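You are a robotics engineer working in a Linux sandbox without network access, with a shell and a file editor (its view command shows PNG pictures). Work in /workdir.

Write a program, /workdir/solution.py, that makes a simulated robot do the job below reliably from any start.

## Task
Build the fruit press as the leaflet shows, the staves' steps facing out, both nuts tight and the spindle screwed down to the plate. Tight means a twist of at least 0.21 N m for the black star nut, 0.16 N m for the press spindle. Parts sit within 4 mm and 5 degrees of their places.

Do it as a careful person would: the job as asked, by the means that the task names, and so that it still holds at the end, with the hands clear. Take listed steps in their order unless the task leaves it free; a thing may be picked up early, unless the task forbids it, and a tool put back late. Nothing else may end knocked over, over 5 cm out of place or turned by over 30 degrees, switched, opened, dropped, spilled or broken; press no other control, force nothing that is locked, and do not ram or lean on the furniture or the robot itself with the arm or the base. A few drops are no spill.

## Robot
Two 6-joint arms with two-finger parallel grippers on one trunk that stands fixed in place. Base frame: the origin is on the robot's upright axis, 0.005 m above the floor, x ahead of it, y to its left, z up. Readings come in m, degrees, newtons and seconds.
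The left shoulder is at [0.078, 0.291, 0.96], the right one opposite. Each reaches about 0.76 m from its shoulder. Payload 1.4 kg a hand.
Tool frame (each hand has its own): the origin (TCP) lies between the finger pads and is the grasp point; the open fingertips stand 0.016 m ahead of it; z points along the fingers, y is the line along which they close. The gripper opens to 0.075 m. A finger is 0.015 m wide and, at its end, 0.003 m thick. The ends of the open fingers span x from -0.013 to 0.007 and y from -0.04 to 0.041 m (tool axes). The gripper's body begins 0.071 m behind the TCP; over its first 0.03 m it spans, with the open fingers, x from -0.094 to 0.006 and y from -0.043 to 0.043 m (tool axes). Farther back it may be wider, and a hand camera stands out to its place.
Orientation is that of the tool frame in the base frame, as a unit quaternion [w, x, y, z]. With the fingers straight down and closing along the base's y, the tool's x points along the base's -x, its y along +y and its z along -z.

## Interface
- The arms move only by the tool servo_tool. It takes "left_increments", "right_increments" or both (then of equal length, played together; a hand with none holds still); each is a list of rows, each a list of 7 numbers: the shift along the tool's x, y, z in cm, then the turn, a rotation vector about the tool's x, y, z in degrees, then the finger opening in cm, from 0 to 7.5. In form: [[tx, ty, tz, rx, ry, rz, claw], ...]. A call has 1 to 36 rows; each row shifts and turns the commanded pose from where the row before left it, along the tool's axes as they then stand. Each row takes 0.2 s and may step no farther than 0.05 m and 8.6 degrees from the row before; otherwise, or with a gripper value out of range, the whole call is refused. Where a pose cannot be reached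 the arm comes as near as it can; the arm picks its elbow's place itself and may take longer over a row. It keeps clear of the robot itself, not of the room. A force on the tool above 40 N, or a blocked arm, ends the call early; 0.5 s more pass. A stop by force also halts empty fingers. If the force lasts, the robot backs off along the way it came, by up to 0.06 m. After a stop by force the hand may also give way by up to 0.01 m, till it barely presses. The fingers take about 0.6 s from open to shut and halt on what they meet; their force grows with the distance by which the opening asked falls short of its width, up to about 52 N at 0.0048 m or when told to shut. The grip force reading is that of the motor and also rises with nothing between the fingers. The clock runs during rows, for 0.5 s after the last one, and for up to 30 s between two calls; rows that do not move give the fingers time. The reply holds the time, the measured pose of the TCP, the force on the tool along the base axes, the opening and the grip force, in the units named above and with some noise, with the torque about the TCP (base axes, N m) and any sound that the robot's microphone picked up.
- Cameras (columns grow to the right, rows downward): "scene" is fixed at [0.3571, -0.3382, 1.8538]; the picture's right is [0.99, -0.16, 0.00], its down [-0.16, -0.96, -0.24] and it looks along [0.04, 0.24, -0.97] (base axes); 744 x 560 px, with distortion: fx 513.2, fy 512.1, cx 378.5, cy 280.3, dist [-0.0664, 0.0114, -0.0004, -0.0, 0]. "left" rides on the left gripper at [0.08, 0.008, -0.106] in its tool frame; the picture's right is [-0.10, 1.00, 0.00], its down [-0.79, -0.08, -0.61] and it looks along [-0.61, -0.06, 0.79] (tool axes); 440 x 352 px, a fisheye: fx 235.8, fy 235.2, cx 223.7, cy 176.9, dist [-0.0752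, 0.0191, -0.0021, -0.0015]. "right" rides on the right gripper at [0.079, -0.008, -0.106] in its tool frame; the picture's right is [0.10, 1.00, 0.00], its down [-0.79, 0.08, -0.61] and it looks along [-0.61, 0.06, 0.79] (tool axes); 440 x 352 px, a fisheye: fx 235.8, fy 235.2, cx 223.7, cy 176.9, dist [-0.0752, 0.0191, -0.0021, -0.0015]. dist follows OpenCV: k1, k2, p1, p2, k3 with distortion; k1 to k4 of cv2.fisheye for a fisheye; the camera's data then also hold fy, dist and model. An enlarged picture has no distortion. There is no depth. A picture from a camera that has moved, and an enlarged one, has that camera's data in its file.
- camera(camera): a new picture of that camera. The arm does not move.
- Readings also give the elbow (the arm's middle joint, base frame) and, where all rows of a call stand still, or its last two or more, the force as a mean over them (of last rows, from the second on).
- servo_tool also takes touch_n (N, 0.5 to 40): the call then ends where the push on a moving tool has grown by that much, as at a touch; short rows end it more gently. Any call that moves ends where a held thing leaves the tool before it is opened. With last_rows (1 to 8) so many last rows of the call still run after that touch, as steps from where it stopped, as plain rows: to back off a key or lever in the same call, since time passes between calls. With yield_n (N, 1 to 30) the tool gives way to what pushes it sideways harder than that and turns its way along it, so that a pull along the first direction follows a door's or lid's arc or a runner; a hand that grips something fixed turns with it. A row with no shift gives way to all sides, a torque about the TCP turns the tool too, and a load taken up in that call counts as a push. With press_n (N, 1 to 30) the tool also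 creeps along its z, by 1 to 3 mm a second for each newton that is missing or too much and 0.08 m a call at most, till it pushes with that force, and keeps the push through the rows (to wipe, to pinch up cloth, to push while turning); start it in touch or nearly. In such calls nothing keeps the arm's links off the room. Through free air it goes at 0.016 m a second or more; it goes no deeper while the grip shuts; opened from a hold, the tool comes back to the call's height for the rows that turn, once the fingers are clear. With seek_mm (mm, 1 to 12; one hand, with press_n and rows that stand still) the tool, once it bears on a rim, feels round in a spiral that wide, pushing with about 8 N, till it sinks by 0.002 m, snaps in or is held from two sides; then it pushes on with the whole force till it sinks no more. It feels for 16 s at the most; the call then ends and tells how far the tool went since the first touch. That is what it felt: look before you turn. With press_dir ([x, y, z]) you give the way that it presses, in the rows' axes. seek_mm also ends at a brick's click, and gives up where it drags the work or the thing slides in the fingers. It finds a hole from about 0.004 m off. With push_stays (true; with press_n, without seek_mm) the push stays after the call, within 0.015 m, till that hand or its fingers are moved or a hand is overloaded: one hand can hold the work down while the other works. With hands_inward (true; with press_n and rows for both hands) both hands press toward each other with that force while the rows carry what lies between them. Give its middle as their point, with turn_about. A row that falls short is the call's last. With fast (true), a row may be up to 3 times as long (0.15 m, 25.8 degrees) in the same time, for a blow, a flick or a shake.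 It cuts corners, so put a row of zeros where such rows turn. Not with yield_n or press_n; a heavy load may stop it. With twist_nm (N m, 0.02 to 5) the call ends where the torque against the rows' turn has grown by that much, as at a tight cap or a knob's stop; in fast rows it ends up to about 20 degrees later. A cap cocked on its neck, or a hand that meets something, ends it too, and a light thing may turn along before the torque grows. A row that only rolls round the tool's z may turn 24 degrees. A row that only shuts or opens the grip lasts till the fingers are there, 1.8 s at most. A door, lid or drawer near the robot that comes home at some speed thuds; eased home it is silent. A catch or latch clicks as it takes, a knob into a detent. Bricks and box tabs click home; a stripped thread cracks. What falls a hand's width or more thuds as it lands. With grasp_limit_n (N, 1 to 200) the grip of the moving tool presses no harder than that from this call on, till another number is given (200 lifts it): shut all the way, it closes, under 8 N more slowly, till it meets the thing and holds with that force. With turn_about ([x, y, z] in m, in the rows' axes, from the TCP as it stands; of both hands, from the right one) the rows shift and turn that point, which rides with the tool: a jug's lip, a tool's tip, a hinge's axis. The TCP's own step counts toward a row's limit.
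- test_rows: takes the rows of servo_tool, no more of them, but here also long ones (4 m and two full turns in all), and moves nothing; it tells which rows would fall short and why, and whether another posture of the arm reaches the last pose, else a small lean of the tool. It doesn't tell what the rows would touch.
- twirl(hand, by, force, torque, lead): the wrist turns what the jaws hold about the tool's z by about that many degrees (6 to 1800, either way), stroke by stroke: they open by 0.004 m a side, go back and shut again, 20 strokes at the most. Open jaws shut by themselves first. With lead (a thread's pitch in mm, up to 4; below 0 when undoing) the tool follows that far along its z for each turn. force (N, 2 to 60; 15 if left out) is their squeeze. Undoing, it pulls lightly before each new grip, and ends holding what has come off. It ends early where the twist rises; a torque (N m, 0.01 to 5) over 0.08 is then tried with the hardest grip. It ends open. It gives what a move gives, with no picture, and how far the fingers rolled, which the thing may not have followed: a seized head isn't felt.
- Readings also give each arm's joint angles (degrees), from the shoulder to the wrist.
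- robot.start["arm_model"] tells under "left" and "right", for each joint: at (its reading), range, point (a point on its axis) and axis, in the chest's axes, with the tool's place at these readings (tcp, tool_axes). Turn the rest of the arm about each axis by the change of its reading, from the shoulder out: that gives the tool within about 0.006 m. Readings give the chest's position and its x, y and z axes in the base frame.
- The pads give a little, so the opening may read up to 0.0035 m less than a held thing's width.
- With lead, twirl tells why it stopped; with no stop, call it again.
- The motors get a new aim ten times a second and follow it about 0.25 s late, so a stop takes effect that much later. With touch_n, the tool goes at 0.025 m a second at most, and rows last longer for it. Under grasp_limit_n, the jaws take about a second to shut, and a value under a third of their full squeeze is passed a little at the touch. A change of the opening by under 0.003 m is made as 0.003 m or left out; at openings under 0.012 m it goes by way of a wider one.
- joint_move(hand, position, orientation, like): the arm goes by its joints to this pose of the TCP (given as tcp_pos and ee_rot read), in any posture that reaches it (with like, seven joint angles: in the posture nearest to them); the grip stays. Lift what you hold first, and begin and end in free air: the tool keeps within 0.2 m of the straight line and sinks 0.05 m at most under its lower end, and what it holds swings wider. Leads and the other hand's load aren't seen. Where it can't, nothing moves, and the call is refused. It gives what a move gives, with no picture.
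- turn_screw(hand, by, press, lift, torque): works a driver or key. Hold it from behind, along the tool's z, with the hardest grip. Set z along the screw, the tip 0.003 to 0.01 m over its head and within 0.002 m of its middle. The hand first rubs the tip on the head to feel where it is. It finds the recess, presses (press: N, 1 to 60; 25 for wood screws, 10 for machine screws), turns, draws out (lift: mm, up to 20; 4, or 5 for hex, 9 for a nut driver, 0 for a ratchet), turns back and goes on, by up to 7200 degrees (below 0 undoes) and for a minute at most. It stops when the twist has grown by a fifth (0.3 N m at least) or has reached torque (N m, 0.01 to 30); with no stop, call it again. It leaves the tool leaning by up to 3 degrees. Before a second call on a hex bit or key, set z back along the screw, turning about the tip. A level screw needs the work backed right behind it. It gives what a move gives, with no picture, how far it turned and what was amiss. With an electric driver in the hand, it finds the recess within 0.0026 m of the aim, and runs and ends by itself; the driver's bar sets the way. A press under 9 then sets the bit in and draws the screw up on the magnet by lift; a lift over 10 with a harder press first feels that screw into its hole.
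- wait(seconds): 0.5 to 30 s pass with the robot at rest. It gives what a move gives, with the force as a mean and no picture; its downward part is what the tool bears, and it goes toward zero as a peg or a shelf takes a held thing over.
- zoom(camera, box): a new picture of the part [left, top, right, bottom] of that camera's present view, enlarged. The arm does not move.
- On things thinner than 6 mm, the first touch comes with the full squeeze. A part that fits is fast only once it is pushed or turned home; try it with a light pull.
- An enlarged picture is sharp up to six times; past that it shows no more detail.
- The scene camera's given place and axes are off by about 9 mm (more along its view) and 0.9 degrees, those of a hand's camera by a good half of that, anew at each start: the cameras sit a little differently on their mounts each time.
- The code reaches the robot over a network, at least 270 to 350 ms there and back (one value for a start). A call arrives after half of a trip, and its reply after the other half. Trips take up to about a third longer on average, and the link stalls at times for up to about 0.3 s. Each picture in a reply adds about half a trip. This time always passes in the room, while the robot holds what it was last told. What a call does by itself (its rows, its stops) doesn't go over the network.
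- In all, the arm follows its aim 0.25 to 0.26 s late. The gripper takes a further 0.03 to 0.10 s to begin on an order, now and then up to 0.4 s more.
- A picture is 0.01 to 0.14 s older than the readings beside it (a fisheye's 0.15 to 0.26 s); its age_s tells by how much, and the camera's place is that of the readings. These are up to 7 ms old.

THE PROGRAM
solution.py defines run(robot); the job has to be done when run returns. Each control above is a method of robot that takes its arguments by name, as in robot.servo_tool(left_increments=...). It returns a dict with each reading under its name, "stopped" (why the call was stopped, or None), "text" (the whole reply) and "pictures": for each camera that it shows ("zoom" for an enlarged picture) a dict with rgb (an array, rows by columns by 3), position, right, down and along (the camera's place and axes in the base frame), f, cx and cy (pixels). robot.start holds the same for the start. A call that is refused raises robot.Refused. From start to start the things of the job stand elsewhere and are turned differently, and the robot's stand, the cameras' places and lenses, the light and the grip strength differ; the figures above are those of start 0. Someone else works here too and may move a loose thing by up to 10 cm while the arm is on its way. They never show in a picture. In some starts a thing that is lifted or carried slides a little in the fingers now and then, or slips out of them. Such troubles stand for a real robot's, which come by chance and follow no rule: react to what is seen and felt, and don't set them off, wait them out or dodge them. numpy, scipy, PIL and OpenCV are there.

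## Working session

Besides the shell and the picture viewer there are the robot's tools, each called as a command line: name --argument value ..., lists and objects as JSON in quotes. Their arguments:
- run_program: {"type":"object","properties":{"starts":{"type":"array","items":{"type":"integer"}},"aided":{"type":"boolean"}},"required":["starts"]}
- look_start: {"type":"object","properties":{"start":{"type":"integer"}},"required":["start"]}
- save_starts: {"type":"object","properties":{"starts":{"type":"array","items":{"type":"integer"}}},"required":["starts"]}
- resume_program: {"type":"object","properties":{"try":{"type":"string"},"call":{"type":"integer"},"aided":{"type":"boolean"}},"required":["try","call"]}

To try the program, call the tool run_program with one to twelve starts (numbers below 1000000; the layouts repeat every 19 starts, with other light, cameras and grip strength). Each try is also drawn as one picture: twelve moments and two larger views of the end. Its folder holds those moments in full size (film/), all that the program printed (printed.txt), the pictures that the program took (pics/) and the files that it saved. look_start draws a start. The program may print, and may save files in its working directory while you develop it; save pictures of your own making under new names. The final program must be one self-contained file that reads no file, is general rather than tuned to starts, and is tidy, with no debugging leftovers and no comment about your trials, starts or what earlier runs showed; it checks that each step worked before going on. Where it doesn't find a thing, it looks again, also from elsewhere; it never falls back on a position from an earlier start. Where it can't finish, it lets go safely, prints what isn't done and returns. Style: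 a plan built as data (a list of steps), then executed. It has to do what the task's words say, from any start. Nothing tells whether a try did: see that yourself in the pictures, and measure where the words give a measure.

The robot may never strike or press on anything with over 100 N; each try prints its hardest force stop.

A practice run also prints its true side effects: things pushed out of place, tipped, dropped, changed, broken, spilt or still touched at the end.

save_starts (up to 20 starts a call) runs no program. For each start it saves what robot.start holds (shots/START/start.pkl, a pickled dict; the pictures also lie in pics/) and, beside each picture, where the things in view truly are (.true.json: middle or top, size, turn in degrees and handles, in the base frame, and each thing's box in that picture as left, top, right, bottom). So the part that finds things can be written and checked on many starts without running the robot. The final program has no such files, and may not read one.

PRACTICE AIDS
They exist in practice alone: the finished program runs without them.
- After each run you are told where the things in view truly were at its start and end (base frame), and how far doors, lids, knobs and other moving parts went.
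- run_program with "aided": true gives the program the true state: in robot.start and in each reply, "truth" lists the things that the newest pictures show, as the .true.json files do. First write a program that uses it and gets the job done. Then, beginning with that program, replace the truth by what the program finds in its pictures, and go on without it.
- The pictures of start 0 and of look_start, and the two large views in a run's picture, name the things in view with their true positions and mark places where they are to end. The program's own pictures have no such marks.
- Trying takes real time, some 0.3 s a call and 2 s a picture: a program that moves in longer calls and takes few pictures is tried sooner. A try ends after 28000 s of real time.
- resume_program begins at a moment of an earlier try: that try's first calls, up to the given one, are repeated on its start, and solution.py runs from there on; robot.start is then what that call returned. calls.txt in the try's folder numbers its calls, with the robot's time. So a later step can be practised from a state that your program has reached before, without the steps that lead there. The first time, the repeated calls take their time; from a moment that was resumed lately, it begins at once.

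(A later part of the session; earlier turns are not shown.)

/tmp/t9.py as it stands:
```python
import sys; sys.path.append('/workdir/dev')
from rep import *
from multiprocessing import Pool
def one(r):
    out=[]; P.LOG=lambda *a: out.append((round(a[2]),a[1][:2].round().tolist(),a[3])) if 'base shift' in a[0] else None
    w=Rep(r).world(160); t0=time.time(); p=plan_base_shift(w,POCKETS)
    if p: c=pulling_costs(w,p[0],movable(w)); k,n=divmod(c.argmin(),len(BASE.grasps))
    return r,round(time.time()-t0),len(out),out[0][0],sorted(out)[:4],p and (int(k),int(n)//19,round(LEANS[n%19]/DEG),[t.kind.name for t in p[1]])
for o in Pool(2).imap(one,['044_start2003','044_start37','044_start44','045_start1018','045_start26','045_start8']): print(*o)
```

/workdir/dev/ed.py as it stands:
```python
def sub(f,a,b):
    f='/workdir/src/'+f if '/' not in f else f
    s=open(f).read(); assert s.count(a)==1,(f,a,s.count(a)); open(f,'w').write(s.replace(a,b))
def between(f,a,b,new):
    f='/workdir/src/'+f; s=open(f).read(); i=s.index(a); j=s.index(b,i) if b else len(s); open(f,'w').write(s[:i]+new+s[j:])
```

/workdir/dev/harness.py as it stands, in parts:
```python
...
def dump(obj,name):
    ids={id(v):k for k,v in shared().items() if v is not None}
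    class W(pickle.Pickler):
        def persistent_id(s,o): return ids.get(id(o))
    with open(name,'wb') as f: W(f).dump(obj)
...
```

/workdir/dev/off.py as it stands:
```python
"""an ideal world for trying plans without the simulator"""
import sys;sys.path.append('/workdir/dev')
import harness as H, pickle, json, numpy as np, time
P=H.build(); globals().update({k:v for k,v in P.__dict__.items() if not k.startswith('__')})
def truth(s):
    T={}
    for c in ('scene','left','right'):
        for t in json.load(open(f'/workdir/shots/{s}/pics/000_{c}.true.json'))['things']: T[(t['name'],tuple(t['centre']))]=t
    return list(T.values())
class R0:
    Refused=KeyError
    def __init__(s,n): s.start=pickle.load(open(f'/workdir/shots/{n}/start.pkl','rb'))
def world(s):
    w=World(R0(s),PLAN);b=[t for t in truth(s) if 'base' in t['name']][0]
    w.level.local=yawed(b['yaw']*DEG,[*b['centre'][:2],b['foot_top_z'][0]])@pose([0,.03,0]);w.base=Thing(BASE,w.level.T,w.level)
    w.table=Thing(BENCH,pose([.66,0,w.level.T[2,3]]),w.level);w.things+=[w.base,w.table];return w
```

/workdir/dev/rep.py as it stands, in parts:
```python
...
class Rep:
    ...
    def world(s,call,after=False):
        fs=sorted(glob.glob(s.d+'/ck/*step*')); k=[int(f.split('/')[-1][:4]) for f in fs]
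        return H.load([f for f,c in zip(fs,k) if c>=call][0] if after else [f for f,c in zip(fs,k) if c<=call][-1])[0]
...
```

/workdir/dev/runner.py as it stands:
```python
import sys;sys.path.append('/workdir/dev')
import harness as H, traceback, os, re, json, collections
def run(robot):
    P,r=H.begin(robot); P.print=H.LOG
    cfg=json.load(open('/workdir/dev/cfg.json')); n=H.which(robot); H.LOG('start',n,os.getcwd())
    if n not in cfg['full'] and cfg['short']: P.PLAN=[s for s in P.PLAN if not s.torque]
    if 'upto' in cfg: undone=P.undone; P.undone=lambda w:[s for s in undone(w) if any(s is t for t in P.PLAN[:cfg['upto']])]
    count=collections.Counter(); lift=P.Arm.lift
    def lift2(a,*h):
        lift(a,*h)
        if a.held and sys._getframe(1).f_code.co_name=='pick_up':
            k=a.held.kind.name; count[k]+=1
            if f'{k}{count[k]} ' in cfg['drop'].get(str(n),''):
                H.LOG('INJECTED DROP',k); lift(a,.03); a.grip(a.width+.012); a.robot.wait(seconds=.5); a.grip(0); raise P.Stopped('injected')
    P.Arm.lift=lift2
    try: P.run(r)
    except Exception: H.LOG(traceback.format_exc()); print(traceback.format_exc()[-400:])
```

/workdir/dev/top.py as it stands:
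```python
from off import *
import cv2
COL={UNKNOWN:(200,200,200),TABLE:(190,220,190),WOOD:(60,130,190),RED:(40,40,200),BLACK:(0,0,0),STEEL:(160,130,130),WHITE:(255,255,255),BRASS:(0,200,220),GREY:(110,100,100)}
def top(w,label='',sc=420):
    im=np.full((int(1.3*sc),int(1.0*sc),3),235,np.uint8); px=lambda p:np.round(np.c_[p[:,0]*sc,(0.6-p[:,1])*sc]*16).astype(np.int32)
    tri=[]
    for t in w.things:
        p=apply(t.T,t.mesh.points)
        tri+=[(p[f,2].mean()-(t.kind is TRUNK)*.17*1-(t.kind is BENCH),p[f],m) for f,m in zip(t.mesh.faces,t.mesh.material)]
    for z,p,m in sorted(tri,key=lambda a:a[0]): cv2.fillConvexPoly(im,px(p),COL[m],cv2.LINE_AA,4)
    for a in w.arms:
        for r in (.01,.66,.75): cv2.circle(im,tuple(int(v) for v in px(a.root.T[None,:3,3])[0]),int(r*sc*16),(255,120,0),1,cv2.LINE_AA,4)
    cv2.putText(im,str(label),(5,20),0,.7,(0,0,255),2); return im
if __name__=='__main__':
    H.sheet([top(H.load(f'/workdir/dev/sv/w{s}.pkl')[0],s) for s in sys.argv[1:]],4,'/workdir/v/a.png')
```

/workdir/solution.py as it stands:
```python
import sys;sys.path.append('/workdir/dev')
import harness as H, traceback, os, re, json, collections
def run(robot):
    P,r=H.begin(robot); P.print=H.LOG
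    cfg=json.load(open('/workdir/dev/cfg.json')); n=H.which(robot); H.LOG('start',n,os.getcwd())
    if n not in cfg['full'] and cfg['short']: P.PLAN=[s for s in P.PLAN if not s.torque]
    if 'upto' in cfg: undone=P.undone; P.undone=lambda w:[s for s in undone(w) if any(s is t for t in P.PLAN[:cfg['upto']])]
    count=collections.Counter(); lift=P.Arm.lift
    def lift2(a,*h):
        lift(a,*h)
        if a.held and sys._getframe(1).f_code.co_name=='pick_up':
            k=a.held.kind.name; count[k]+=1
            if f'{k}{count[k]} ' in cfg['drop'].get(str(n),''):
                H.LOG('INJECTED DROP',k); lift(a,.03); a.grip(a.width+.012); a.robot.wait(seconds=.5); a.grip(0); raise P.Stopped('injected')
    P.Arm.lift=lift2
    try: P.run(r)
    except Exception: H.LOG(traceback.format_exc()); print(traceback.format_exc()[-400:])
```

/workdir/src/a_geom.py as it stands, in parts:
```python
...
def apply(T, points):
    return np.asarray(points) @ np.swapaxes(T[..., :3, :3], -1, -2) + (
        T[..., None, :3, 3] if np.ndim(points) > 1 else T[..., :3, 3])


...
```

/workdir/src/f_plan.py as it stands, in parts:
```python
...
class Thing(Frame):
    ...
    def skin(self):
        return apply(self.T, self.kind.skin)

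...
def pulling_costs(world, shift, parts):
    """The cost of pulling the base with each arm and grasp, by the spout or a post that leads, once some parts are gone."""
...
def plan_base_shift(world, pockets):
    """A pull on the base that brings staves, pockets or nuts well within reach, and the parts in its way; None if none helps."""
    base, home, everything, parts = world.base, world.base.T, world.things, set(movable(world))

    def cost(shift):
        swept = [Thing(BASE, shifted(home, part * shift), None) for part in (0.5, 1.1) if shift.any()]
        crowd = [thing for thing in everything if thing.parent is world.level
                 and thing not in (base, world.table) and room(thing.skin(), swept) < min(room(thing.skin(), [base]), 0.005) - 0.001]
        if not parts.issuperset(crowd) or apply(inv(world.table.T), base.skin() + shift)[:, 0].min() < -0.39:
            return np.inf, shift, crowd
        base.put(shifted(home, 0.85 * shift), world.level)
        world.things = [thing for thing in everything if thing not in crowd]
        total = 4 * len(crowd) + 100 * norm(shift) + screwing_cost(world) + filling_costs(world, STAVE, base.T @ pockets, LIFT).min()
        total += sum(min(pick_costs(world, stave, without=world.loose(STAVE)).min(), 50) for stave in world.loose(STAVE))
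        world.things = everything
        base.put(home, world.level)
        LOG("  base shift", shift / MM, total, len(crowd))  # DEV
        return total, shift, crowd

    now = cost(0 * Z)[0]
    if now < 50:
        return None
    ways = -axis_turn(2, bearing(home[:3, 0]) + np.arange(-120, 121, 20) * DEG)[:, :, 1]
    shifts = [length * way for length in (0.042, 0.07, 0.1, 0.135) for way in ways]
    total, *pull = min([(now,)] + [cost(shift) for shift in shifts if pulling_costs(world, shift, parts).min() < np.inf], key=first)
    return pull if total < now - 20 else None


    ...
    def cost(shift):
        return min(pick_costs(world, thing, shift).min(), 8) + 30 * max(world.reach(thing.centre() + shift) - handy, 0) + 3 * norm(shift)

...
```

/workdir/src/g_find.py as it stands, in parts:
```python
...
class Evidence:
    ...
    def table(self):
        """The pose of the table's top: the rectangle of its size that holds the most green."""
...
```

```bash
cd /workdir/dev; cat > /tmp/e4.py <<'EOF'
import sys; sys.path.append('/workdir/dev')
from ed import *
sub('f_plan.py','''    shifts = [length * way for length in (0.042, 0.07, 0.1, 0.135) for way in ways]
    total, *pull = min([(now,)] + [cost(shift) for shift in shifts if pulling_costs(world, shift, parts).min() < np.inf], key=first)
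''','''    total, *pull = min((cost(length * way) for length in (0.042, 0.07, 0.1, 0.135) for way in ways), key=first)
''')
sub('f_plan.py','''        if not parts.issuperset(crowd) or apply(inv(world.table.T), base.skin() + shift)[:, 0].min() < -0.39:
''','''        effort = 5 * pulling_costs(world, shift, parts).min() + 1000 * shift @ shift + 3 if shift.any() else 0
        if effort == np.inf or not parts.issuperset(crowd) or apply(inv(world.table.T), base.skin() + shift)[:, 0].min() < -0.39:
''')
sub('f_plan.py','total = 4 * len(crowd) + 100 * norm(shift) + screwing','total = effort + 4 * len(crowd) + screwing')
EOF
python /tmp/e4.py; python /tmp/t9.py; python - <<'EOF'
import sys; sys.path.append('/workdir/dev')
from rep import *
H.dump((Rep('044_start2003').world(130),0,0),'/workdir/dev/sv/w27.pkl')
EOF
LIMIT=400 python mock.py 27 3
```

```text
044_start2003 19 11 109 [(63, [-130.0, 37.0], 6), (66, [-135.0, -10.0], 5), (82, [-100.0, -7.0], 3), (109, [-42.0, -3.0], 0)] (1, 8, 78, ['stave', 'stave', 'stave', 'cup', 'nut', 'nut'])
044_start37 58 37 111 [(70, [-39.0, -58.0], 3), (73, [-57.0, -41.0], 4), (74, [-100.0, 7.0], 3), (74, [-67.0, -19.0], 4)] (1, 0, 42, ['plate', 'stave', 'nut'])
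044_start44 36 25 123 [(115, [-68.0, 18.0], 2), (116, [-34.0, 24.0], 1), (117, [-30.0, -30.0], 0), (120, [-70.0, -6.0], 3)] None
045_start1018 43 29 209 [(80, [-99.0, 10.0], 3), (83, [-134.0, 14.0], 3), (83, [-97.0, -24.0], 3), (84, [-90.0, 44.0], 3)] (1, 0, 42, ['stave', 'nut', 'nut'])
045_start26 53 29 110 [(110, [0.0, 0.0], 0), (113, [-40.0, 13.0], 2), (115, [-66.0, 22.0], 2), (115, [-33.0, 26.0], 2)] None
045_start8 58 32 54 [(54, [-39.0, 15.0], 0), (54, [0.0, 0.0], 0), (56, [-22.0, -36.0], 1), (57, [-42.0, 1.0], 1)] None
 3 cupR r r r r r r l r l r blaL blaR steR plaR croR(2.4) nutR nutR spiR OK 42s {}
27 cupR cupR cupR cupR cupR cupR cupR cupR
    !the cup does not come to hand['run:86', 'slide_in:334', 'fetch:182', 'take:176'] cupR cupR cupR cupR cupR cupR cupR cupR cupR cupR cupR cupR cupR cupR cupR cupR cupR cupR cupR cupR cupR cupR cupR
    !the fingers did not close properly on the cup['run:86', 'slide_in:343', 'leave:291', 'take_hold:69'] cupR <pull_base> l nutL l nutL l basR(2.0) basR(2.0) basR(2.0) l l l l l l l r l blaL blaR steR steR plaL croL nutL nutL spiR OK 111s {'range slide_in/run': 0, 'slide_in/run plate': -11, 'free_hands/run base': -6, 'free_hands/run plate': -8, 'lift/pick_up base': -5, 'leave/slide_in plate': -7, 'lift/start_thread crossbar': -5, 'move/make_way crossbar': -3}
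```

```bash
cd /workdir/dev; LIMIT=12 python mock.py 27 -v | head -12 | cut -c1-150; cd ..; ./lr 044_start2003 100 160 settle | cut -c1-130 | tail -22
```

```text
  plan cup 7.39 [np.int64(0), np.int64(6)] right 13 lean 54 17
  plan cup 7.39 [np.int64(0), np.int64(413)] right 13 lean 54 30
  gripped cup 13 56.0 56.0 0.0007741996694509538
  in hand [ 0.2   0.    0.38  0.   -0.78  0.  ]
  plan cup 8.88 [np.int64(0), np.int64(7)] right 450 lean 54 17
  plan cup 8.88 [np.int64(0), np.int64(414)] right 450 lean 54 31
  gripped cup 450 56.0 56.0 0.0008488235258581707
  in hand [ 0.18 -0.    0.46  0.   -0.74  0.  ]
  plan cup 10.38 [np.int64(0), np.int64(7)] right 450 lean 54 17
  plan cup 10.38 [np.int64(0), np.int64(414)] right 450 lean 54 31
  gripped cup 450 56.0 56.0 0.0008487843861548668
  in hand [ 0.18 -0.    0.46  0.   -0.74  0.  ]
103 CHECKPOINT step6 real 247 cpu 32 MB 304
103 plan cup 7.39 [(0), (6)] right 13 lean 54 17
103 plan cup 7.39 [(0), (413)] right 13 lean 54 30
110 ways round [39] |1x 2 (0.76, 186)
114 gripped cup 13 56.0 54.9 0.00 |1x 1 (0.69, 87)
117 in hand [0.49 0.05 0.68 -0.23 -0.4 0.3 ] |1x 2 (0.72, 275)
121 watch inf [((1.61), (51))] 0.38 -0.00
124 seen [-29.62 -7.92 35.29 0.62 0.89 -0.69] 0.54 |1x 3 (0.68, 338) (0.72, 545)
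127 ways round [45]
141 seen [-6.15 -6.69 -0.82 -0.66 11.28 0.54] 0.86 |17x 3 (0.37, 224) (0.63, 529)
151 seen [1.08 -0.85 -1.25 0.58 -1.04 0.88] 0.60 |17x 3 (0.46, 222) (0.64, 570)
156 Setback with the cup under the spout: the cup is not where it should be |3x 3 (0.41, 301) (0.64, 500)
156 TROUBLE the cup under the spout the cup is not where it should be ['run:86', 'slide_in:343', 'leave:288', 'look:217']Traceback (most recent call last):
  File "/workdir/dev/mock.py", line 66, in <module>
    for o in Pool(2,maxtasksperchild=1).imap_unordered(one,args,1): print(o,flush=True)
                                                                    ~~~~~^^^^^^^^^^^^^^
BrokenPipeError: [Errno 32] Broken pipe
Exception ignored on flushing sys.stdout:
BrokenPipeError: [Errno 32] Broken pipe
```

```bash
cd /workdir; python dev/build.py | tail -3; cp solution.py versions/v3.py; cp -r src versions/src_v3; echo '{"short":false,"full":[],"drop":{}}' > dev/cfg.json; cp dev/runner.py solution.py; df -h . | tail -1; du -sh runs
```

```text
UNDEFINED top solid
UNDEFINED top k
/workdir/solution.py 2727 lines; longest 150
/dev/vda        252G   14G   68G  18% /
12G	runs
```

run_program --starts '[2003,1024,1025,1026,1027,1028,1029,1030,1031,1032,1033,1034]'

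```text
start 2003: the program ran to its end; ended at 4123 s after 2208 calls; force stops 0; side effects: none; picture: runs/046_start2003/film.png
truly, at the start (base frame, m): fruit press base middle [0.654, 0.114, 0.853], turned -6.0 degrees; white juice cup middle [0.418, 0.043, 0.766], turned -101.0 degrees; oak stave middle [0.416, 0.46, 0.797], turned 45.0 degrees; oak stave middle [0.409, 0.551, 0.797], turned 115.0 degrees; oak stave middle [0.457, 0.276, 0.797], turned -30.0 degrees; oak stave middle [0.445, 0.126, 0.797], turned -152.0 degrees; oak stave middle [0.467, 0.598, 0.797], turned -72.0 degrees; oak stave middle [0.672, 0.273, 0.797], turned 128.0 degrees; oak stave middle [0.726, 0.399, 0.797], turned -38.0 degrees; oak stave middle [0.395, 0.237, 0.797], turned 168.0 degrees; wide black hoop middle [0.693, 0.534, 0.757], turned 15.0 degrees; narrow steel hoop middle [0.693, -0.124, 0.757], turned -93.0 degrees; oak pressing plate middle [0.535, -0.094, 0.797], turned -115.0 degrees; red crossbar middle [0.38, -0.156, 0.76], turned -97.0 degrees; black star nut middle [0.456, 0.204, 0.757], turned -131.0 degrees; black star nut middle [0.393, 0.118, 0.757], turned 79.0 degrees
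truly, at the end (base frame, m): fruit press base middle [0.537, 0.142, 0.853], turned -2.0 degrees; white juice cup middle [0.536, 0.055, 0.782], turned -38.0 degrees; oak stave middle [0.54, 0.231, 0.859], turned -2.0 degrees; oak stave middle [0.536, 0.114, 0.859], turned 178.0 degrees; oak stave middle [0.581, 0.212, 0.859], turned -47.0 degrees; oak stave middle [0.496, 0.132, 0.859], turned 133.0 degrees; oak stave middle [0.48, 0.174, 0.859], turned 88.0 degrees; oak stave middle [0.597, 0.17, 0.859], turned -92.0 degrees; oak stave middle [0.578, 0.13, 0.859], turned -137.0 degrees; oak stave middle [0.498, 0.215, 0.859], turned 43.0 degrees; wide black hoop middle [0.537, 0.173, 0.835], turned -92.0 degrees; narrow steel hoop middle [0.539, 0.172, 0.892], turned -92.0 degrees; oak pressing plate middle [0.539, 0.172, 0.875], turned 21.0 degrees; red crossbar middle [0.537, 0.172, 0.94], turned -2.0 degrees; black star nut middle [0.64, 0.169, 0.953], turned 42.0 degrees; black star nut middle [0.436, 0.175, 0.953], turned -89.0 degrees

start 1024: the program ran to its end; ended at 3193 s after 1744 calls; force stops 0; side effects: none; picture: runs/046_start1024/film.png
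truly, at the start (base frame, m): fruit press base middle [0.565, -0.127, 0.847], turned -101.0 degrees; white juice cup middle [0.352, -0.219, 0.761], turned 95.0 degrees; oak stave middle [0.399, 0.3, 0.791], turned -129.0 degrees; oak stave middle [0.346, 0.183, 0.791], turned -36.0 degrees; oak stave middle [0.354, 0.067, 0.791], turned 98.0 degrees; oak stave middle [0.392, -0.011, 0.791], turned -57.0 degrees; oak stave middle [0.495, 0.087, 0.791], turned -120.0 degrees; oak stave middle [0.548, 0.265, 0.791], turned -22.0 degrees; oak stave middle [0.737, 0.046, 0.791], turned 119.0 degrees; oak stave middle [0.442, 0.352, 0.791], turned 166.0 degrees; wide black hoop middle [0.6, 0.124, 0.752], turned -93.0 degrees; narrow steel hoop middle [0.596, -0.472, 0.752], turned -65.0 degrees; oak pressing plate middle [0.413, -0.331, 0.792], turned -90.0 degrees; red crossbar middle [0.323, -0.514, 0.755], turned -94.0 degrees; black star nut middle [0.385, -0.077, 0.752], turned -61.0 degrees; black star nut middle [0.331, -0.131, 0.752], turned -176.0 degrees
truly, at the end (base frame, m): fruit press base middle [0.564, -0.127, 0.847], turned -101.0 degrees; white juice cup middle [0.48, -0.11, 0.777], turned 114.0 degrees; oak stave middle [0.584, -0.19, 0.853], turned 169.0 degrees; oak stave middle [0.651, -0.142, 0.853], turned -100.0 degrees; oak stave middle [0.561, -0.083, 0.853], turned 34.0 degrees; oak stave middle [0.605, -0.075, 0.853], turned -10.0 degrees; oak stave middle [0.546, -0.165, 0.853], turned 124.0 degrees; oak stave middle [0.627, -0.18, 0.853], turned -145.0 degrees; oak stave middle [0.641, -0.099, 0.853], turned -56.0 degrees; oak stave middle [0.536, -0.122, 0.853], turned 80.0 degrees; wide black hoop middle [0.592, -0.132, 0.83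], turned 170.0 degrees; narrow steel hoop middle [0.593, -0.133, 0.887], turned -11.0 degrees; oak pressing plate middle [0.594, -0.131, 0.87], turned -82.0 degrees; red crossbar middle [0.595, -0.132, 0.935], turned -101.0 degrees; black star nut middle [0.613, -0.032, 0.948], turned -58.0 degrees; black star nut middle [0.575, -0.232, 0.948], turned 91.0 degrees

start 1025: the program ran to its end; ended at 3366 s after 1900 calls; force stops 0; side effects: none; picture: runs/046_start1025/film.png
truly, at the start (base frame, m): fruit press base middle [0.592, -0.103, 0.843], turned -94.0 degrees; white juice cup middle [0.401, -0.174, 0.757], turned -116.0 degrees; oak stave middle [0.398, 0.056, 0.787], turned -25.0 degrees; oak stave middle [0.408, 0.194, 0.787], turned 139.0 degrees; oak stave middle [0.444, -0.018, 0.787], turned 89.0 degrees; oak stave middle [0.541, 0.345, 0.787], turned 175.0 degrees; oak stave middle [0.602, 0.316, 0.787], turned 157.0 degrees; oak stave middle [0.751, -0.013, 0.787], turned -57.0 degrees; oak stave middle [0.558, 0.411, 0.787], turned 52.0 degrees; oak stave middle [0.435, 0.255, 0.787], turned 4.0 degrees; wide black hoop middle [0.669, 0.178, 0.748], turned 75.0 degrees; narrow steel hoop middle [0.664, -0.385, 0.748], turned -107.0 degrees; oak pressing plate middle [0.493, -0.294, 0.788], turned -95.0 degrees; red crossbar middle [0.382, -0.365, 0.751], turned -93.0 degrees; black star nut middle [0.397, -0.006, 0.748], turned 125.0 degrees; black star nut middle [0.437, -0.075, 0.748], turned 173.0 degrees
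truly, at the end (base frame, m): fruit press base middle [0.553, -0.103, 0.843], turned -95.0 degrees; white juice cup middle [0.469, -0.095, 0.773], turned 168.0 degrees; oak stave middle [0.545, -0.06, 0.849], turned 41.0 degrees; oak stave middle [0.525, -0.1, 0.849], turned 85.0 degrees; oak stave middle [0.539, -0.143, 0.849], turned 130.0 degrees; oak stave middle [0.621, -0.15, 0.849], turned -140.0 degrees; oak stave middle [0.579, -0.163, 0.849], turned 175.0 degrees; oak stave middle [0.628, -0.068, 0.849], turned -49.0 degrees; oak stave middle [0.588, -0.047, 0.849], turned -4.0 degrees; oak stave middle [0.641, -0.11, 0.849], turned -95.0 degrees; wide black hoop middle [0.584, -0.104, 0.826], turned -4.0 degrees; narrow steel hoop middle [0.582, -0.105, 0.883], turned -5.0 degrees; oak pressing plate middle [0.583, -0.107, 0.866], turned -94.0 degrees; red crossbar middle [0.584, -0.104, 0.931], turned -95.0 degrees; black star nut middle [0.574, -0.207, 0.944], turned 67.0 degrees; black star nut middle [0.592, -0.004, 0.944], turned 171.0 degrees

start 1026: the program ran to its end; ended at 2027 s after 1307 calls; force stops 0; side effects: none; picture: runs/046_start1026/film.png
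truly, at the start (base frame, m): fruit press base middle [0.561, -0.039, 0.844], turned -84.0 degrees; white juice cup middle [0.406, -0.288, 0.758], turned 168.0 degrees; oak stave middle [0.403, 0.362, 0.788], turned 146.0 degrees; oak stave middle [0.39, 0.087, 0.788], turned 12.0 degrees; oak stave middle [0.331, 0.073, 0.788], turned -130.0 degrees; oak stave middle [0.322, 0.203, 0.788], turned 155.0 degrees; oak stave middle [0.534, 0.353, 0.788], turned -41.0 degrees; oak stave middle [0.493, 0.198, 0.788], turned 101.0 degrees; oak stave middle [0.403, 0.036, 0.788], turned -81.0 degrees; oak stave middle [0.317, 0.252, 0.788], turned 161.0 degrees; wide black hoop middle [0.594, 0.218, 0.749], turned -90.0 degrees; narrow steel hoop middle [0.665, -0.31, 0.749], turned -81.0 degrees; oak pressing plate middle [0.509, -0.286, 0.789], turned 98.0 degrees; red crossbar middle [0.592, -0.483, 0.752], turned 177.0 degrees; black star nut middle [0.381, -0.16, 0.749], turned -113.0 degrees; black star nut middle [0.374, -0.089, 0.749], turned 11.0 degrees
truly, at the end (base frame, m): fruit press base middle [0.561, -0.039, 0.844], turned -84.0 degrees; white juice cup middle [0.477, -0.047, 0.774], turned 103.0 degrees; oak stave middle [0.533, -0.043, 0.85], turned 96.0 degrees; oak stave middle [0.627, 0.009, 0.85], turned -39.0 degrees; oak stave middle [0.554, -0.082, 0.85], turned 141.0 degrees; oak stave middle [0.636, -0.072, 0.85], turned -129.0 degrees; oak stave middle [0.585, 0.022, 0.85], turned 6.0 degrees; oak stave middle [0.546, 0.0, 0.85], turned 51.0 degrees; oak stave middle [0.597, -0.094, 0.85], turned -174.0 degrees; oak stave middle [0.649, -0.029, 0.85], turned -83.0 degrees; wide black hoop middle [0.59, -0.036, 0.827], turned -173.0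 degrees; narrow steel hoop middle [0.473, -0.552, 0.757], turned -64.0 degrees; oak pressing plate middle [0.509, -0.286, 0.789], turned 98.0 degrees; red crossbar middle [0.592, -0.483, 0.752], turned 177.0 degrees; black star nut middle [0.381, -0.16, 0.749], turned -113.0 degrees; black star nut middle [0.374, -0.089, 0.749], turned 11.0 degrees

start 1027: the program ran to its end; ended at 1743 s after 1072 calls; force stops 0; side effects: none; picture: runs/046_start1027/film.png
truly, at the start (base frame, m): fruit press base middle [0.547, -0.051, 0.847], turned -85.0 degrees; white juice cup middle [0.368, -0.086, 0.76], turned -85.0 degrees; oak stave middle [0.688, 0.298, 0.791], turned -6.0 degrees; oak stave middle [0.345, 0.388, 0.791], turned -171.0 degrees; oak stave middle [0.531, 0.34, 0.791], turned 165.0 degrees; oak stave middle [0.342, 0.354, 0.791], turned -172.0 degrees; oak stave middle [0.286, 0.285, 0.791], turned 18.0 degrees; oak stave middle [0.403, 0.364, 0.791], turned -62.0 degrees; oak stave middle [0.308, 0.18, 0.791], turned 85.0 degrees; oak stave middle [0.469, 0.132, 0.791], turned -31.0 degrees; wide black hoop middle [0.598, 0.181, 0.751], turned 3.0 degrees; narrow steel hoop middle [0.627, -0.299, 0.751], turned -85.0 degrees; oak pressing plate middle [0.416, -0.284, 0.791], turned -97.0 degrees; red crossbar middle [0.321, -0.271, 0.754], turned -86.0 degrees; black star nut middle [0.382, 0.054, 0.751], turned 78.0 degrees; black star nut middle [0.381, -0.004, 0.751], turned -92.0 degrees
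truly, at the end (base frame, m): fruit press base middle [0.547, -0.051, 0.847], turned -85.0 degrees; white juice cup middle [0.462, -0.058, 0.776], turned -168.0 degrees; oak stave middle [0.636, -0.043, 0.853], turned -84.0 degrees; oak stave middle [0.541, -0.093, 0.853], turned 140.0 degrees; oak stave middle [0.52, -0.054, 0.853], turned 94.0 degrees; oak stave middle [0.583, -0.106, 0.853], turned -174.0 degrees; oak stave middle [0.535, -0.013, 0.853], turned 50.0 degrees; oak stave middle [0.622, -0.086, 0.853], turned -130.0 degrees; oak stave middle [0.572, 0.006, 0.853], turned 5.0 degrees; oak stave middle [0.613, -0.006, 0.853], turned -40.0 degrees; wide black hoop middle [0.576, -0.049, 0.829], turned 5.0 degrees; narrow steel hoop middle [0.579, -0.056, 0.887], turned 177.0 degrees; oak pressing plate middle [0.578, -0.048, 0.869], turned -75.0 degrees; red crossbar middle [0.695, 0.014, 0.757], turned -70.0 degrees; black star nut middle [0.382, 0.054, 0.751], turned 78.0 degrees; black star nut middle [0.381, -0.004, 0.751], turned -92.0 degrees

start 1028: the program ran to its end; ended at 3460 s after 1963 calls; force stops 0; side effects: none; picture: runs/046_start1028/film.png
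truly, at the start (base frame, m): fruit press base middle [0.606, -0.095, 0.849], turned -89.0 degrees; white juice cup middle [0.424, -0.191, 0.763], turned -88.0 degrees; oak stave middle [0.747, 0.259, 0.793], turned -55.0 degrees; oak stave middle [0.476, 0.35, 0.793], turned 66.0 degrees; oak stave middle [0.355, 0.093, 0.793], turned 97.0 degrees; oak stave middle [0.35, 0.183, 0.793], turned 7.0 degrees; oak stave middle [0.515, 0.178, 0.793], turned 85.0 degrees; oak stave middle [0.341, 0.294, 0.793], turned 143.0 degrees; oak stave middle [0.416, 0.028, 0.793], turned -157.0 degrees; oak stave middle [0.573, 0.072, 0.793], turned -17.0 degrees; wide black hoop middle [0.608, 0.197, 0.754], turned -84.0 degrees; narrow steel hoop middle [0.708, -0.348, 0.754], turned -83.0 degrees; oak pressing plate middle [0.551, -0.32, 0.794], turned -111.0 degrees; red crossbar middle [0.416, -0.363, 0.757], turned -87.0 degrees; black star nut middle [0.378, -0.025, 0.754], turned 136.0 degrees; black star nut middle [0.412, -0.079, 0.754], turned 20.0 degrees
truly, at the end (base frame, m): fruit press base middle [0.606, -0.095, 0.849], turned -89.0 degrees; white juice cup middle [0.521, -0.096, 0.779], turned -84.0 degrees; oak stave middle [0.637, -0.152, 0.855], turned -179.0 degrees; oak stave middle [0.594, -0.054, 0.855], turned 46.0 degrees; oak stave middle [0.694, -0.093, 0.855], turned -89.0 degrees; oak stave middle [0.676, -0.051, 0.855], turned -45.0 degrees; oak stave middle [0.635, -0.035, 0.855], turned 1.0 degrees; oak stave middle [0.578, -0.095, 0.855], turned 91.0 degrees; oak stave middle [0.595, -0.136, 0.855], turned 136.0 degrees; oak stave middle [0.678, -0.135, 0.855], turned -133.0 degrees; wide black hoop middle [0.634, -0.094, 0.832], turned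 -179.0 degrees; narrow steel hoop middle [0.635, -0.094, 0.889], turned 1.0 degrees; oak pressing plate middle [0.636, -0.092, 0.872], turned -111.0 degrees; red crossbar middle [0.637, -0.094, 0.937], turned -89.0 degrees; black star nut middle [0.638, -0.196, 0.95], turned 96.0 degrees; black star nut middle [0.634, 0.008, 0.95], turned -26.0 degrees

start 1029: the program ran to its end; ended at 3545 s after 2115 calls; force stops 0; side effects: none; picture: runs/046_start1029/film.png
truly, at the start (base frame, m): fruit press base middle [0.636, -0.203, 0.851], turned -98.0 degrees; white juice cup middle [0.393, -0.272, 0.764], turned 26.0 degrees; oak stave middle [0.413, -0.008, 0.795], turned -43.0 degrees; oak stave middle [0.61, 0.222, 0.795], turned 168.0 degrees; oak stave middle [0.411, 0.109, 0.795], turned -120.0 degrees; oak stave middle [0.451, 0.231, 0.795], turned -90.0 degrees; oak stave middle [0.569, 0.124, 0.795], turned 128.0 degrees; oak stave middle [0.395, 0.053, 0.795], turned -161.0 degrees; oak stave middle [0.547, 0.218, 0.795], turned 82.0 degrees; oak stave middle [0.559, 0.022, 0.795], turned 103.0 degrees; wide black hoop middle [0.675, 0.065, 0.755], turned -88.0 degrees; narrow steel hoop middle [0.66, -0.552, 0.755], turned -173.0 degrees; oak pressing plate middle [0.497, -0.416, 0.795], turned -85.0 degrees; red crossbar middle [0.397, -0.508, 0.758], turned -92.0 degrees; black star nut middle [0.446, -0.065, 0.755], turned -52.0 degrees; black star nut middle [0.414, -0.145, 0.755], turned 116.0 degrees
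truly, at the end (base frame, m): fruit press base middle [0.637, -0.203, 0.851], turned -99.0 degrees; white juice cup middle [0.552, -0.19, 0.78], turned -57.0 degrees; oak stave middle [0.713, -0.172, 0.857], turned -53.0 degrees; oak stave middle [0.701, -0.254, 0.857], turned -143.0 degrees; oak stave middle [0.62, -0.242, 0.857], turned 126.0 degrees; oak stave middle [0.725, -0.216, 0.857], turned -98.0 degrees; oak stave middle [0.609, -0.198, 0.857], turned 81.0 degrees; oak stave middle [0.658, -0.265, 0.857], turned 171.0 degrees; oak stave middle [0.675, -0.149, 0.857], turned -9.0 degrees; oak stave middle [0.632, -0.16, 0.857], turned 36.0 degrees; wide black hoop middle [0.666, -0.207, 0.833], turned 171.0 degrees; narrow steel hoop middle [0.666, -0.208, 0.89], turned 172.0 degrees; oak pressing plate middle [0.666, -0.206, 0.873], turned -106.0 degrees; red crossbar middle [0.666, -0.206, 0.938], turned -99.0 degrees; black star nut middle [0.651, -0.308, 0.951], turned -134.0 degrees; black star nut middle [0.681, -0.106, 0.951], turned 166.0 degrees

start 1030: the program ran to its end; ended at 3062 s after 1759 calls; force stops 0; side effects: none; picture: runs/046_start1030/film.png
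truly, at the start (base frame, m): fruit press base middle [0.564, -0.092, 0.845], turned -95.0 degrees; white juice cup middle [0.367, -0.203, 0.758], turned 69.0 degrees; oak stave middle [0.452, 0.278, 0.797], turned 85.0 degrees; oak stave middle [0.554, 0.28, 0.789], turned 77.0 degrees; oak stave middle [0.385, 0.168, 0.789], turned -147.0 degrees; oak stave middle [0.376, 0.289, 0.789], turned 121.0 degrees; oak stave middle [0.387, 0.223, 0.789], turned 28.0 degrees; oak stave middle [0.587, 0.354, 0.789], turned -89.0 degrees; oak stave middle [0.422, 0.366, 0.789], turned -166.0 degrees; oak stave middle [0.357, 0.009, 0.789], turned -35.0 degrees; wide black hoop middle [0.628, 0.147, 0.749], turned -1.0 degrees; narrow steel hoop middle [0.722, -0.429, 0.749], turned 76.0 degrees; oak pressing plate middle [0.439, -0.323, 0.789], turned -93.0 degrees; red crossbar middle [0.337, -0.376, 0.752], turned 89.0 degrees; black star nut middle [0.407, 0.057, 0.749], turned 51.0 degrees; black star nut middle [0.38, -0.094, 0.749], turned 51.0 degrees
truly, at the end (base frame, m): fruit press base middle [0.564, -0.092, 0.845], turned -95.0 degrees; white juice cup middle [0.48, -0.083, 0.774], turned 80.0 degrees; oak stave middle [0.557, -0.049, 0.851], turned 40.0 degrees; oak stave middle [0.535, -0.089, 0.851], turned 85.0 degrees; oak stave middle [0.549, -0.132, 0.851], turned 130.0 degrees; oak stave middle [0.589, -0.153, 0.851], turned 175.0 degrees; oak stave middle [0.6, -0.036, 0.851], turned -6.0 degrees; oak stave middle [0.631, -0.14, 0.851], turned -141.0 degrees; oak stave middle [0.652, -0.1, 0.851], turned -95.0 degrees; oak stave middle [0.639, -0.057, 0.851], turned -51.0 degrees; wide black hoop middle [0.594, -0.093, 0.827], turned -5.0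 degrees; narrow steel hoop middle [0.593, -0.093, 0.884], turned 175.0 degrees; oak pressing plate middle [0.595, -0.094, 0.867], turned -86.0 degrees; red crossbar middle [0.595, -0.094, 0.932], turned 84.0 degrees; black star nut middle [0.584, -0.196, 0.945], turned 18.0 degrees; black star nut middle [0.604, 0.007, 0.945], turned 15.0 degrees

start 1031: the program ran to its end; ended at 3311 s after 1878 calls; force stops 0; side effects: none; picture: runs/046_start1031/film.png
truly, at the start (base frame, m): fruit press base middle [0.625, -0.012, 0.839], turned -91.0 degrees; white juice cup middle [0.393, -0.064, 0.753], turned -114.0 degrees; oak stave middle [0.404, 0.216, 0.783], turned -31.0 degrees; oak stave middle [0.373, 0.094, 0.783], turned 131.0 degrees; oak stave middle [0.437, 0.094, 0.783], turned 14.0 degrees; oak stave middle [0.385, 0.159, 0.783], turned -26.0 degrees; oak stave middle [0.581, 0.25, 0.783], turned 10.0 degrees; oak stave middle [0.499, 0.488, 0.783], turned -119.0 degrees; oak stave middle [0.409, 0.324, 0.783], turned 82.0 degrees; oak stave middle [0.373, 0.016, 0.783], turned 170.0 degrees; wide black hoop middle [0.714, 0.237, 0.744], turned -77.0 degrees; narrow steel hoop middle [0.646, -0.256, 0.744], turned -6.0 degrees; oak pressing plate middle [0.483, -0.245, 0.784], turned -90.0 degrees; red crossbar middle [0.367, -0.265, 0.747], turned -96.0 degrees; black star nut middle [0.387, 0.268, 0.744], turned -154.0 degrees; black star nut middle [0.45, 0.034, 0.744], turned -110.0 degrees
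truly, at the end (base frame, m): fruit press base middle [0.597, -0.031, 0.839], turned -88.0 degrees; white juice cup middle [0.513, -0.033, 0.769], turned 170.0 degrees; oak stave middle [0.686, -0.026, 0.845], turned -87.0 degrees; oak stave middle [0.584, 0.01, 0.845], turned 47.0 degrees; oak stave middle [0.625, 0.029, 0.845], turned 1.0 degrees; oak stave middle [0.667, 0.014, 0.845], turned -43.0 degrees; oak stave middle [0.569, -0.032, 0.845], turned 93.0 degrees; oak stave middle [0.67, -0.069, 0.845], turned -132.0 degrees; oak stave middle [0.63, -0.088, 0.845], turned -177.0 degrees; oak stave middle [0.588, -0.073, 0.845], turned 138.0 degrees; wide black hoop middle [0.627, -0.029, 0.822], turned 3.0 degrees; narrow steel hoop middle [0.627, -0.031, 0.879], turned 2.0 degrees; oak pressing plate middle [0.627, -0.029, 0.862], turned -70.0 degrees; red crossbar middle [0.626, -0.029, 0.927], turned -88.0 degrees; black star nut middle [0.632, -0.131, 0.94], turned 150.0 degrees; black star nut middle [0.623, 0.072, 0.94], turned -161.0 degrees

start 1032: the program ran to its end; ended at 3069 s after 1683 calls; force stops 0; side effects: none; picture: runs/046_start1032/film.png
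truly, at the start (base frame, m): fruit press base middle [0.483, -0.41, 0.836], turned -130.0 degrees; white juice cup middle [0.303, -0.36, 0.749], turned -135.0 degrees; oak stave middle [0.441, -0.139, 0.78], turned -90.0 degrees; oak stave middle [0.388, -0.255, 0.78], turned -126.0 degrees; oak stave middle [0.668, 0.025, 0.78], turned 38.0 degrees; oak stave middle [0.338, -0.265, 0.78], turned 49.0 degrees; oak stave middle [0.724, -0.366, 0.78], turned 66.0 degrees; oak stave middle [0.599, -0.519, 0.78], turned 140.0 degrees; oak stave middle [0.439, -0.206, 0.78], turned 101.0 degrees; oak stave middle [0.702, -0.009, 0.78], turned -19.0 degrees; wide black hoop middle [0.766, -0.176, 0.74], turned -117.0 degrees; narrow steel hoop middle [0.298, -0.758, 0.74], turned 15.0 degrees; oak pressing plate middle [0.285, -0.516, 0.78], turned 144.0 degrees; red crossbar middle [0.171, -0.48, 0.743], turned -126.0 degrees; black star nut middle [0.671, -0.31, 0.74], turned -155.0 degrees; black star nut middle [0.491, -0.081, 0.74], turned 162.0 degrees
truly, at the end (base frame, m): fruit press base middle [0.483, -0.41, 0.836], turned -130.0 degrees; white juice cup middle [0.418, -0.356, 0.765], turned 110.0 degrees; oak stave middle [0.448, -0.434, 0.842], turned 95.0 degrees; oak stave middle [0.468, -0.474, 0.842], turned 140.0 degrees; oak stave middle [0.502, -0.372, 0.842], turned 5.0 degrees; oak stave middle [0.544, -0.385, 0.842], turned -40.0 degrees; oak stave middle [0.512, -0.488, 0.842], turned -175.0 degrees; oak stave middle [0.461, -0.391, 0.842], turned 50.0 degrees; oak stave middle [0.55, -0.467, 0.842], turned -130.0 degrees; wide black hoop middle [0.505, -0.429, 0.818], turned 140.0 degrees; narrow steel hoop middle [0.505, -0.429, 0.875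], turned -40.0 degrees; oak pressing plate middle [0.507, -0.43, 0.858], turned 74.0 degrees; red crossbar middle [0.506, -0.429, 0.923], turned 50.0 degrees; black star nut middle [0.572, -0.351, 0.936], turned -154.0 degrees; black star nut middle [0.44, -0.507, 0.936], turned 113.0 degrees; press spindle middle [0.506, -0.429, 0.943], turned -11.0 degrees

start 1033: the program ran to its end; ended at 3629 s after 2138 calls; force stops 0; side effects: none; picture: runs/046_start1033/film.png
truly, at the start (base frame, m): fruit press base middle [0.586, 0.051, 0.846], turned -83.0 degrees; white juice cup middle [0.427, -0.036, 0.759], turned 87.0 degrees; oak stave middle [0.38, 0.423, 0.79], turned 3.0 degrees; oak stave middle [0.464, 0.437, 0.79], turned 23.0 degrees; oak stave middle [0.369, 0.072, 0.79], turned -101.0 degrees; oak stave middle [0.55, 0.478, 0.79], turned 39.0 degrees; oak stave middle [0.571, 0.235, 0.762], turned 105.0 degrees; oak stave middle [0.714, 0.255, 0.79], turned 7.0 degrees; oak stave middle [0.355, 0.198, 0.79], turned 87.0 degrees; oak stave middle [0.379, 0.145, 0.79], turned -31.0 degrees; wide black hoop middle [0.6, 0.311, 0.75], turned -83.0 degrees; narrow steel hoop middle [0.756, -0.197, 0.75], turned -80.0 degrees; oak pressing plate middle [0.597, -0.201, 0.79], turned -68.0 degrees; red crossbar middle [0.433, -0.337, 0.753], turned -96.0 degrees; black star nut middle [0.424, 0.089, 0.75], turned 0.0 degrees; black star nut middle [0.431, 0.032, 0.75], turned -68.0 degrees
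truly, at the end (base frame, m): fruit press base middle [0.586, 0.051, 0.846], turned -83.0 degrees; white juice cup middle [0.502, 0.042, 0.775], turned 40.0 degrees; oak stave middle [0.622, -0.003, 0.852], turned -173.0 degrees; oak stave middle [0.558, 0.047, 0.852], turned 97.0 degrees; oak stave middle [0.662, 0.019, 0.852], turned -128.0 degrees; oak stave middle [0.609, 0.113, 0.852], turned 7.0 degrees; oak stave middle [0.579, 0.009, 0.852], turned 141.0 degrees; oak stave middle [0.652, 0.101, 0.852], turned -38.0 degrees; oak stave middle [0.57, 0.091, 0.852], turned 52.0 degrees; oak stave middle [0.674, 0.062, 0.852], turned -83.0 degrees; wide black hoop middle [0.616, 0.056, 0.828], turned -173.0 degrees; narrow steel hoop middle [0.616, 0.056, 0.885], turned 7.0 degrees; oak pressing plate middle [0.615, 0.056, 0.868], turned -26.0 degrees; red crossbar middle [0.617, 0.054, 0.933], turned -83.0 degrees; black star nut middle [0.628, -0.047, 0.946], turned -11.0 degrees; black star nut middle [0.604, 0.156, 0.946], turned -110.0 degrees

start 1034: the program ran to its end; ended at 2532 s after 1485 calls; force stops 0; side effects: none; picture: runs/046_start1034/film.png
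truly, at the start (base frame, m): fruit press base middle [0.648, 0.014, 0.848], turned -6.0 degrees; white juice cup middle [0.412, -0.057, 0.762], turned -101.0 degrees; oak stave middle [0.411, 0.36, 0.792], turned 45.0 degrees; oak stave middle [0.403, 0.451, 0.792], turned 115.0 degrees; oak stave middle [0.452, 0.176, 0.792], turned -30.0 degrees; oak stave middle [0.44, 0.026, 0.792], turned -152.0 degrees; oak stave middle [0.461, 0.498, 0.792], turned -72.0 degrees; oak stave middle [0.667, 0.174, 0.792], turned 128.0 degrees; oak stave middle [0.721, 0.3, 0.792], turned -38.0 degrees; oak stave middle [0.39, 0.137, 0.792], turned 168.0 degrees; wide black hoop middle [0.688, 0.434, 0.753], turned 15.0 degrees; narrow steel hoop middle [0.687, -0.224, 0.753], turned -93.0 degrees; oak pressing plate middle [0.53, -0.194, 0.793], turned -115.0 degrees; red crossbar middle [0.375, -0.256, 0.756], turned -97.0 degrees; black star nut middle [0.45, 0.105, 0.753], turned -131.0 degrees; black star nut middle [0.388, 0.018, 0.753], turned 79.0 degrees
truly, at the end (base frame, m): fruit press base middle [0.491, 0.039, 0.848], turned -1.0 degrees; white juice cup middle [0.49, -0.048, 0.778], turned -16.0 degrees; oak stave middle [0.549, 0.068, 0.854], turned -90.0 degrees; oak stave middle [0.449, 0.028, 0.854], turned 133.0 degrees; oak stave middle [0.492, 0.128, 0.854], turned -1.0 degrees; oak stave middle [0.433, 0.069, 0.854], turned 89.0 degrees; oak stave middle [0.491, 0.01, 0.854], turned 179.0 degrees; oak stave middle [0.532, 0.027, 0.854], turned -136.0 degrees; oak stave middle [0.534, 0.11, 0.854], turned -46.0 degrees; oak stave middle [0.45, 0.11, 0.854], turned 44.0 degrees; wide black hoop middle [0.491, 0.069, 0.831], turned -91.0 degrees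; narrow steel hoop middle [0.491, 0.069, 0.888], turned -90.0 degrees; oak pressing plate middle [0.491, 0.071, 0.871], turned -101.0 degrees; red crossbar middle [0.375, -0.256, 0.756], turned -97.0 degrees; black star nut middle [0.592, 0.345, 0.753], turned -90.0 degrees; black star nut middle [0.587, 0.282, 0.753], turned 90.0 degrees
```

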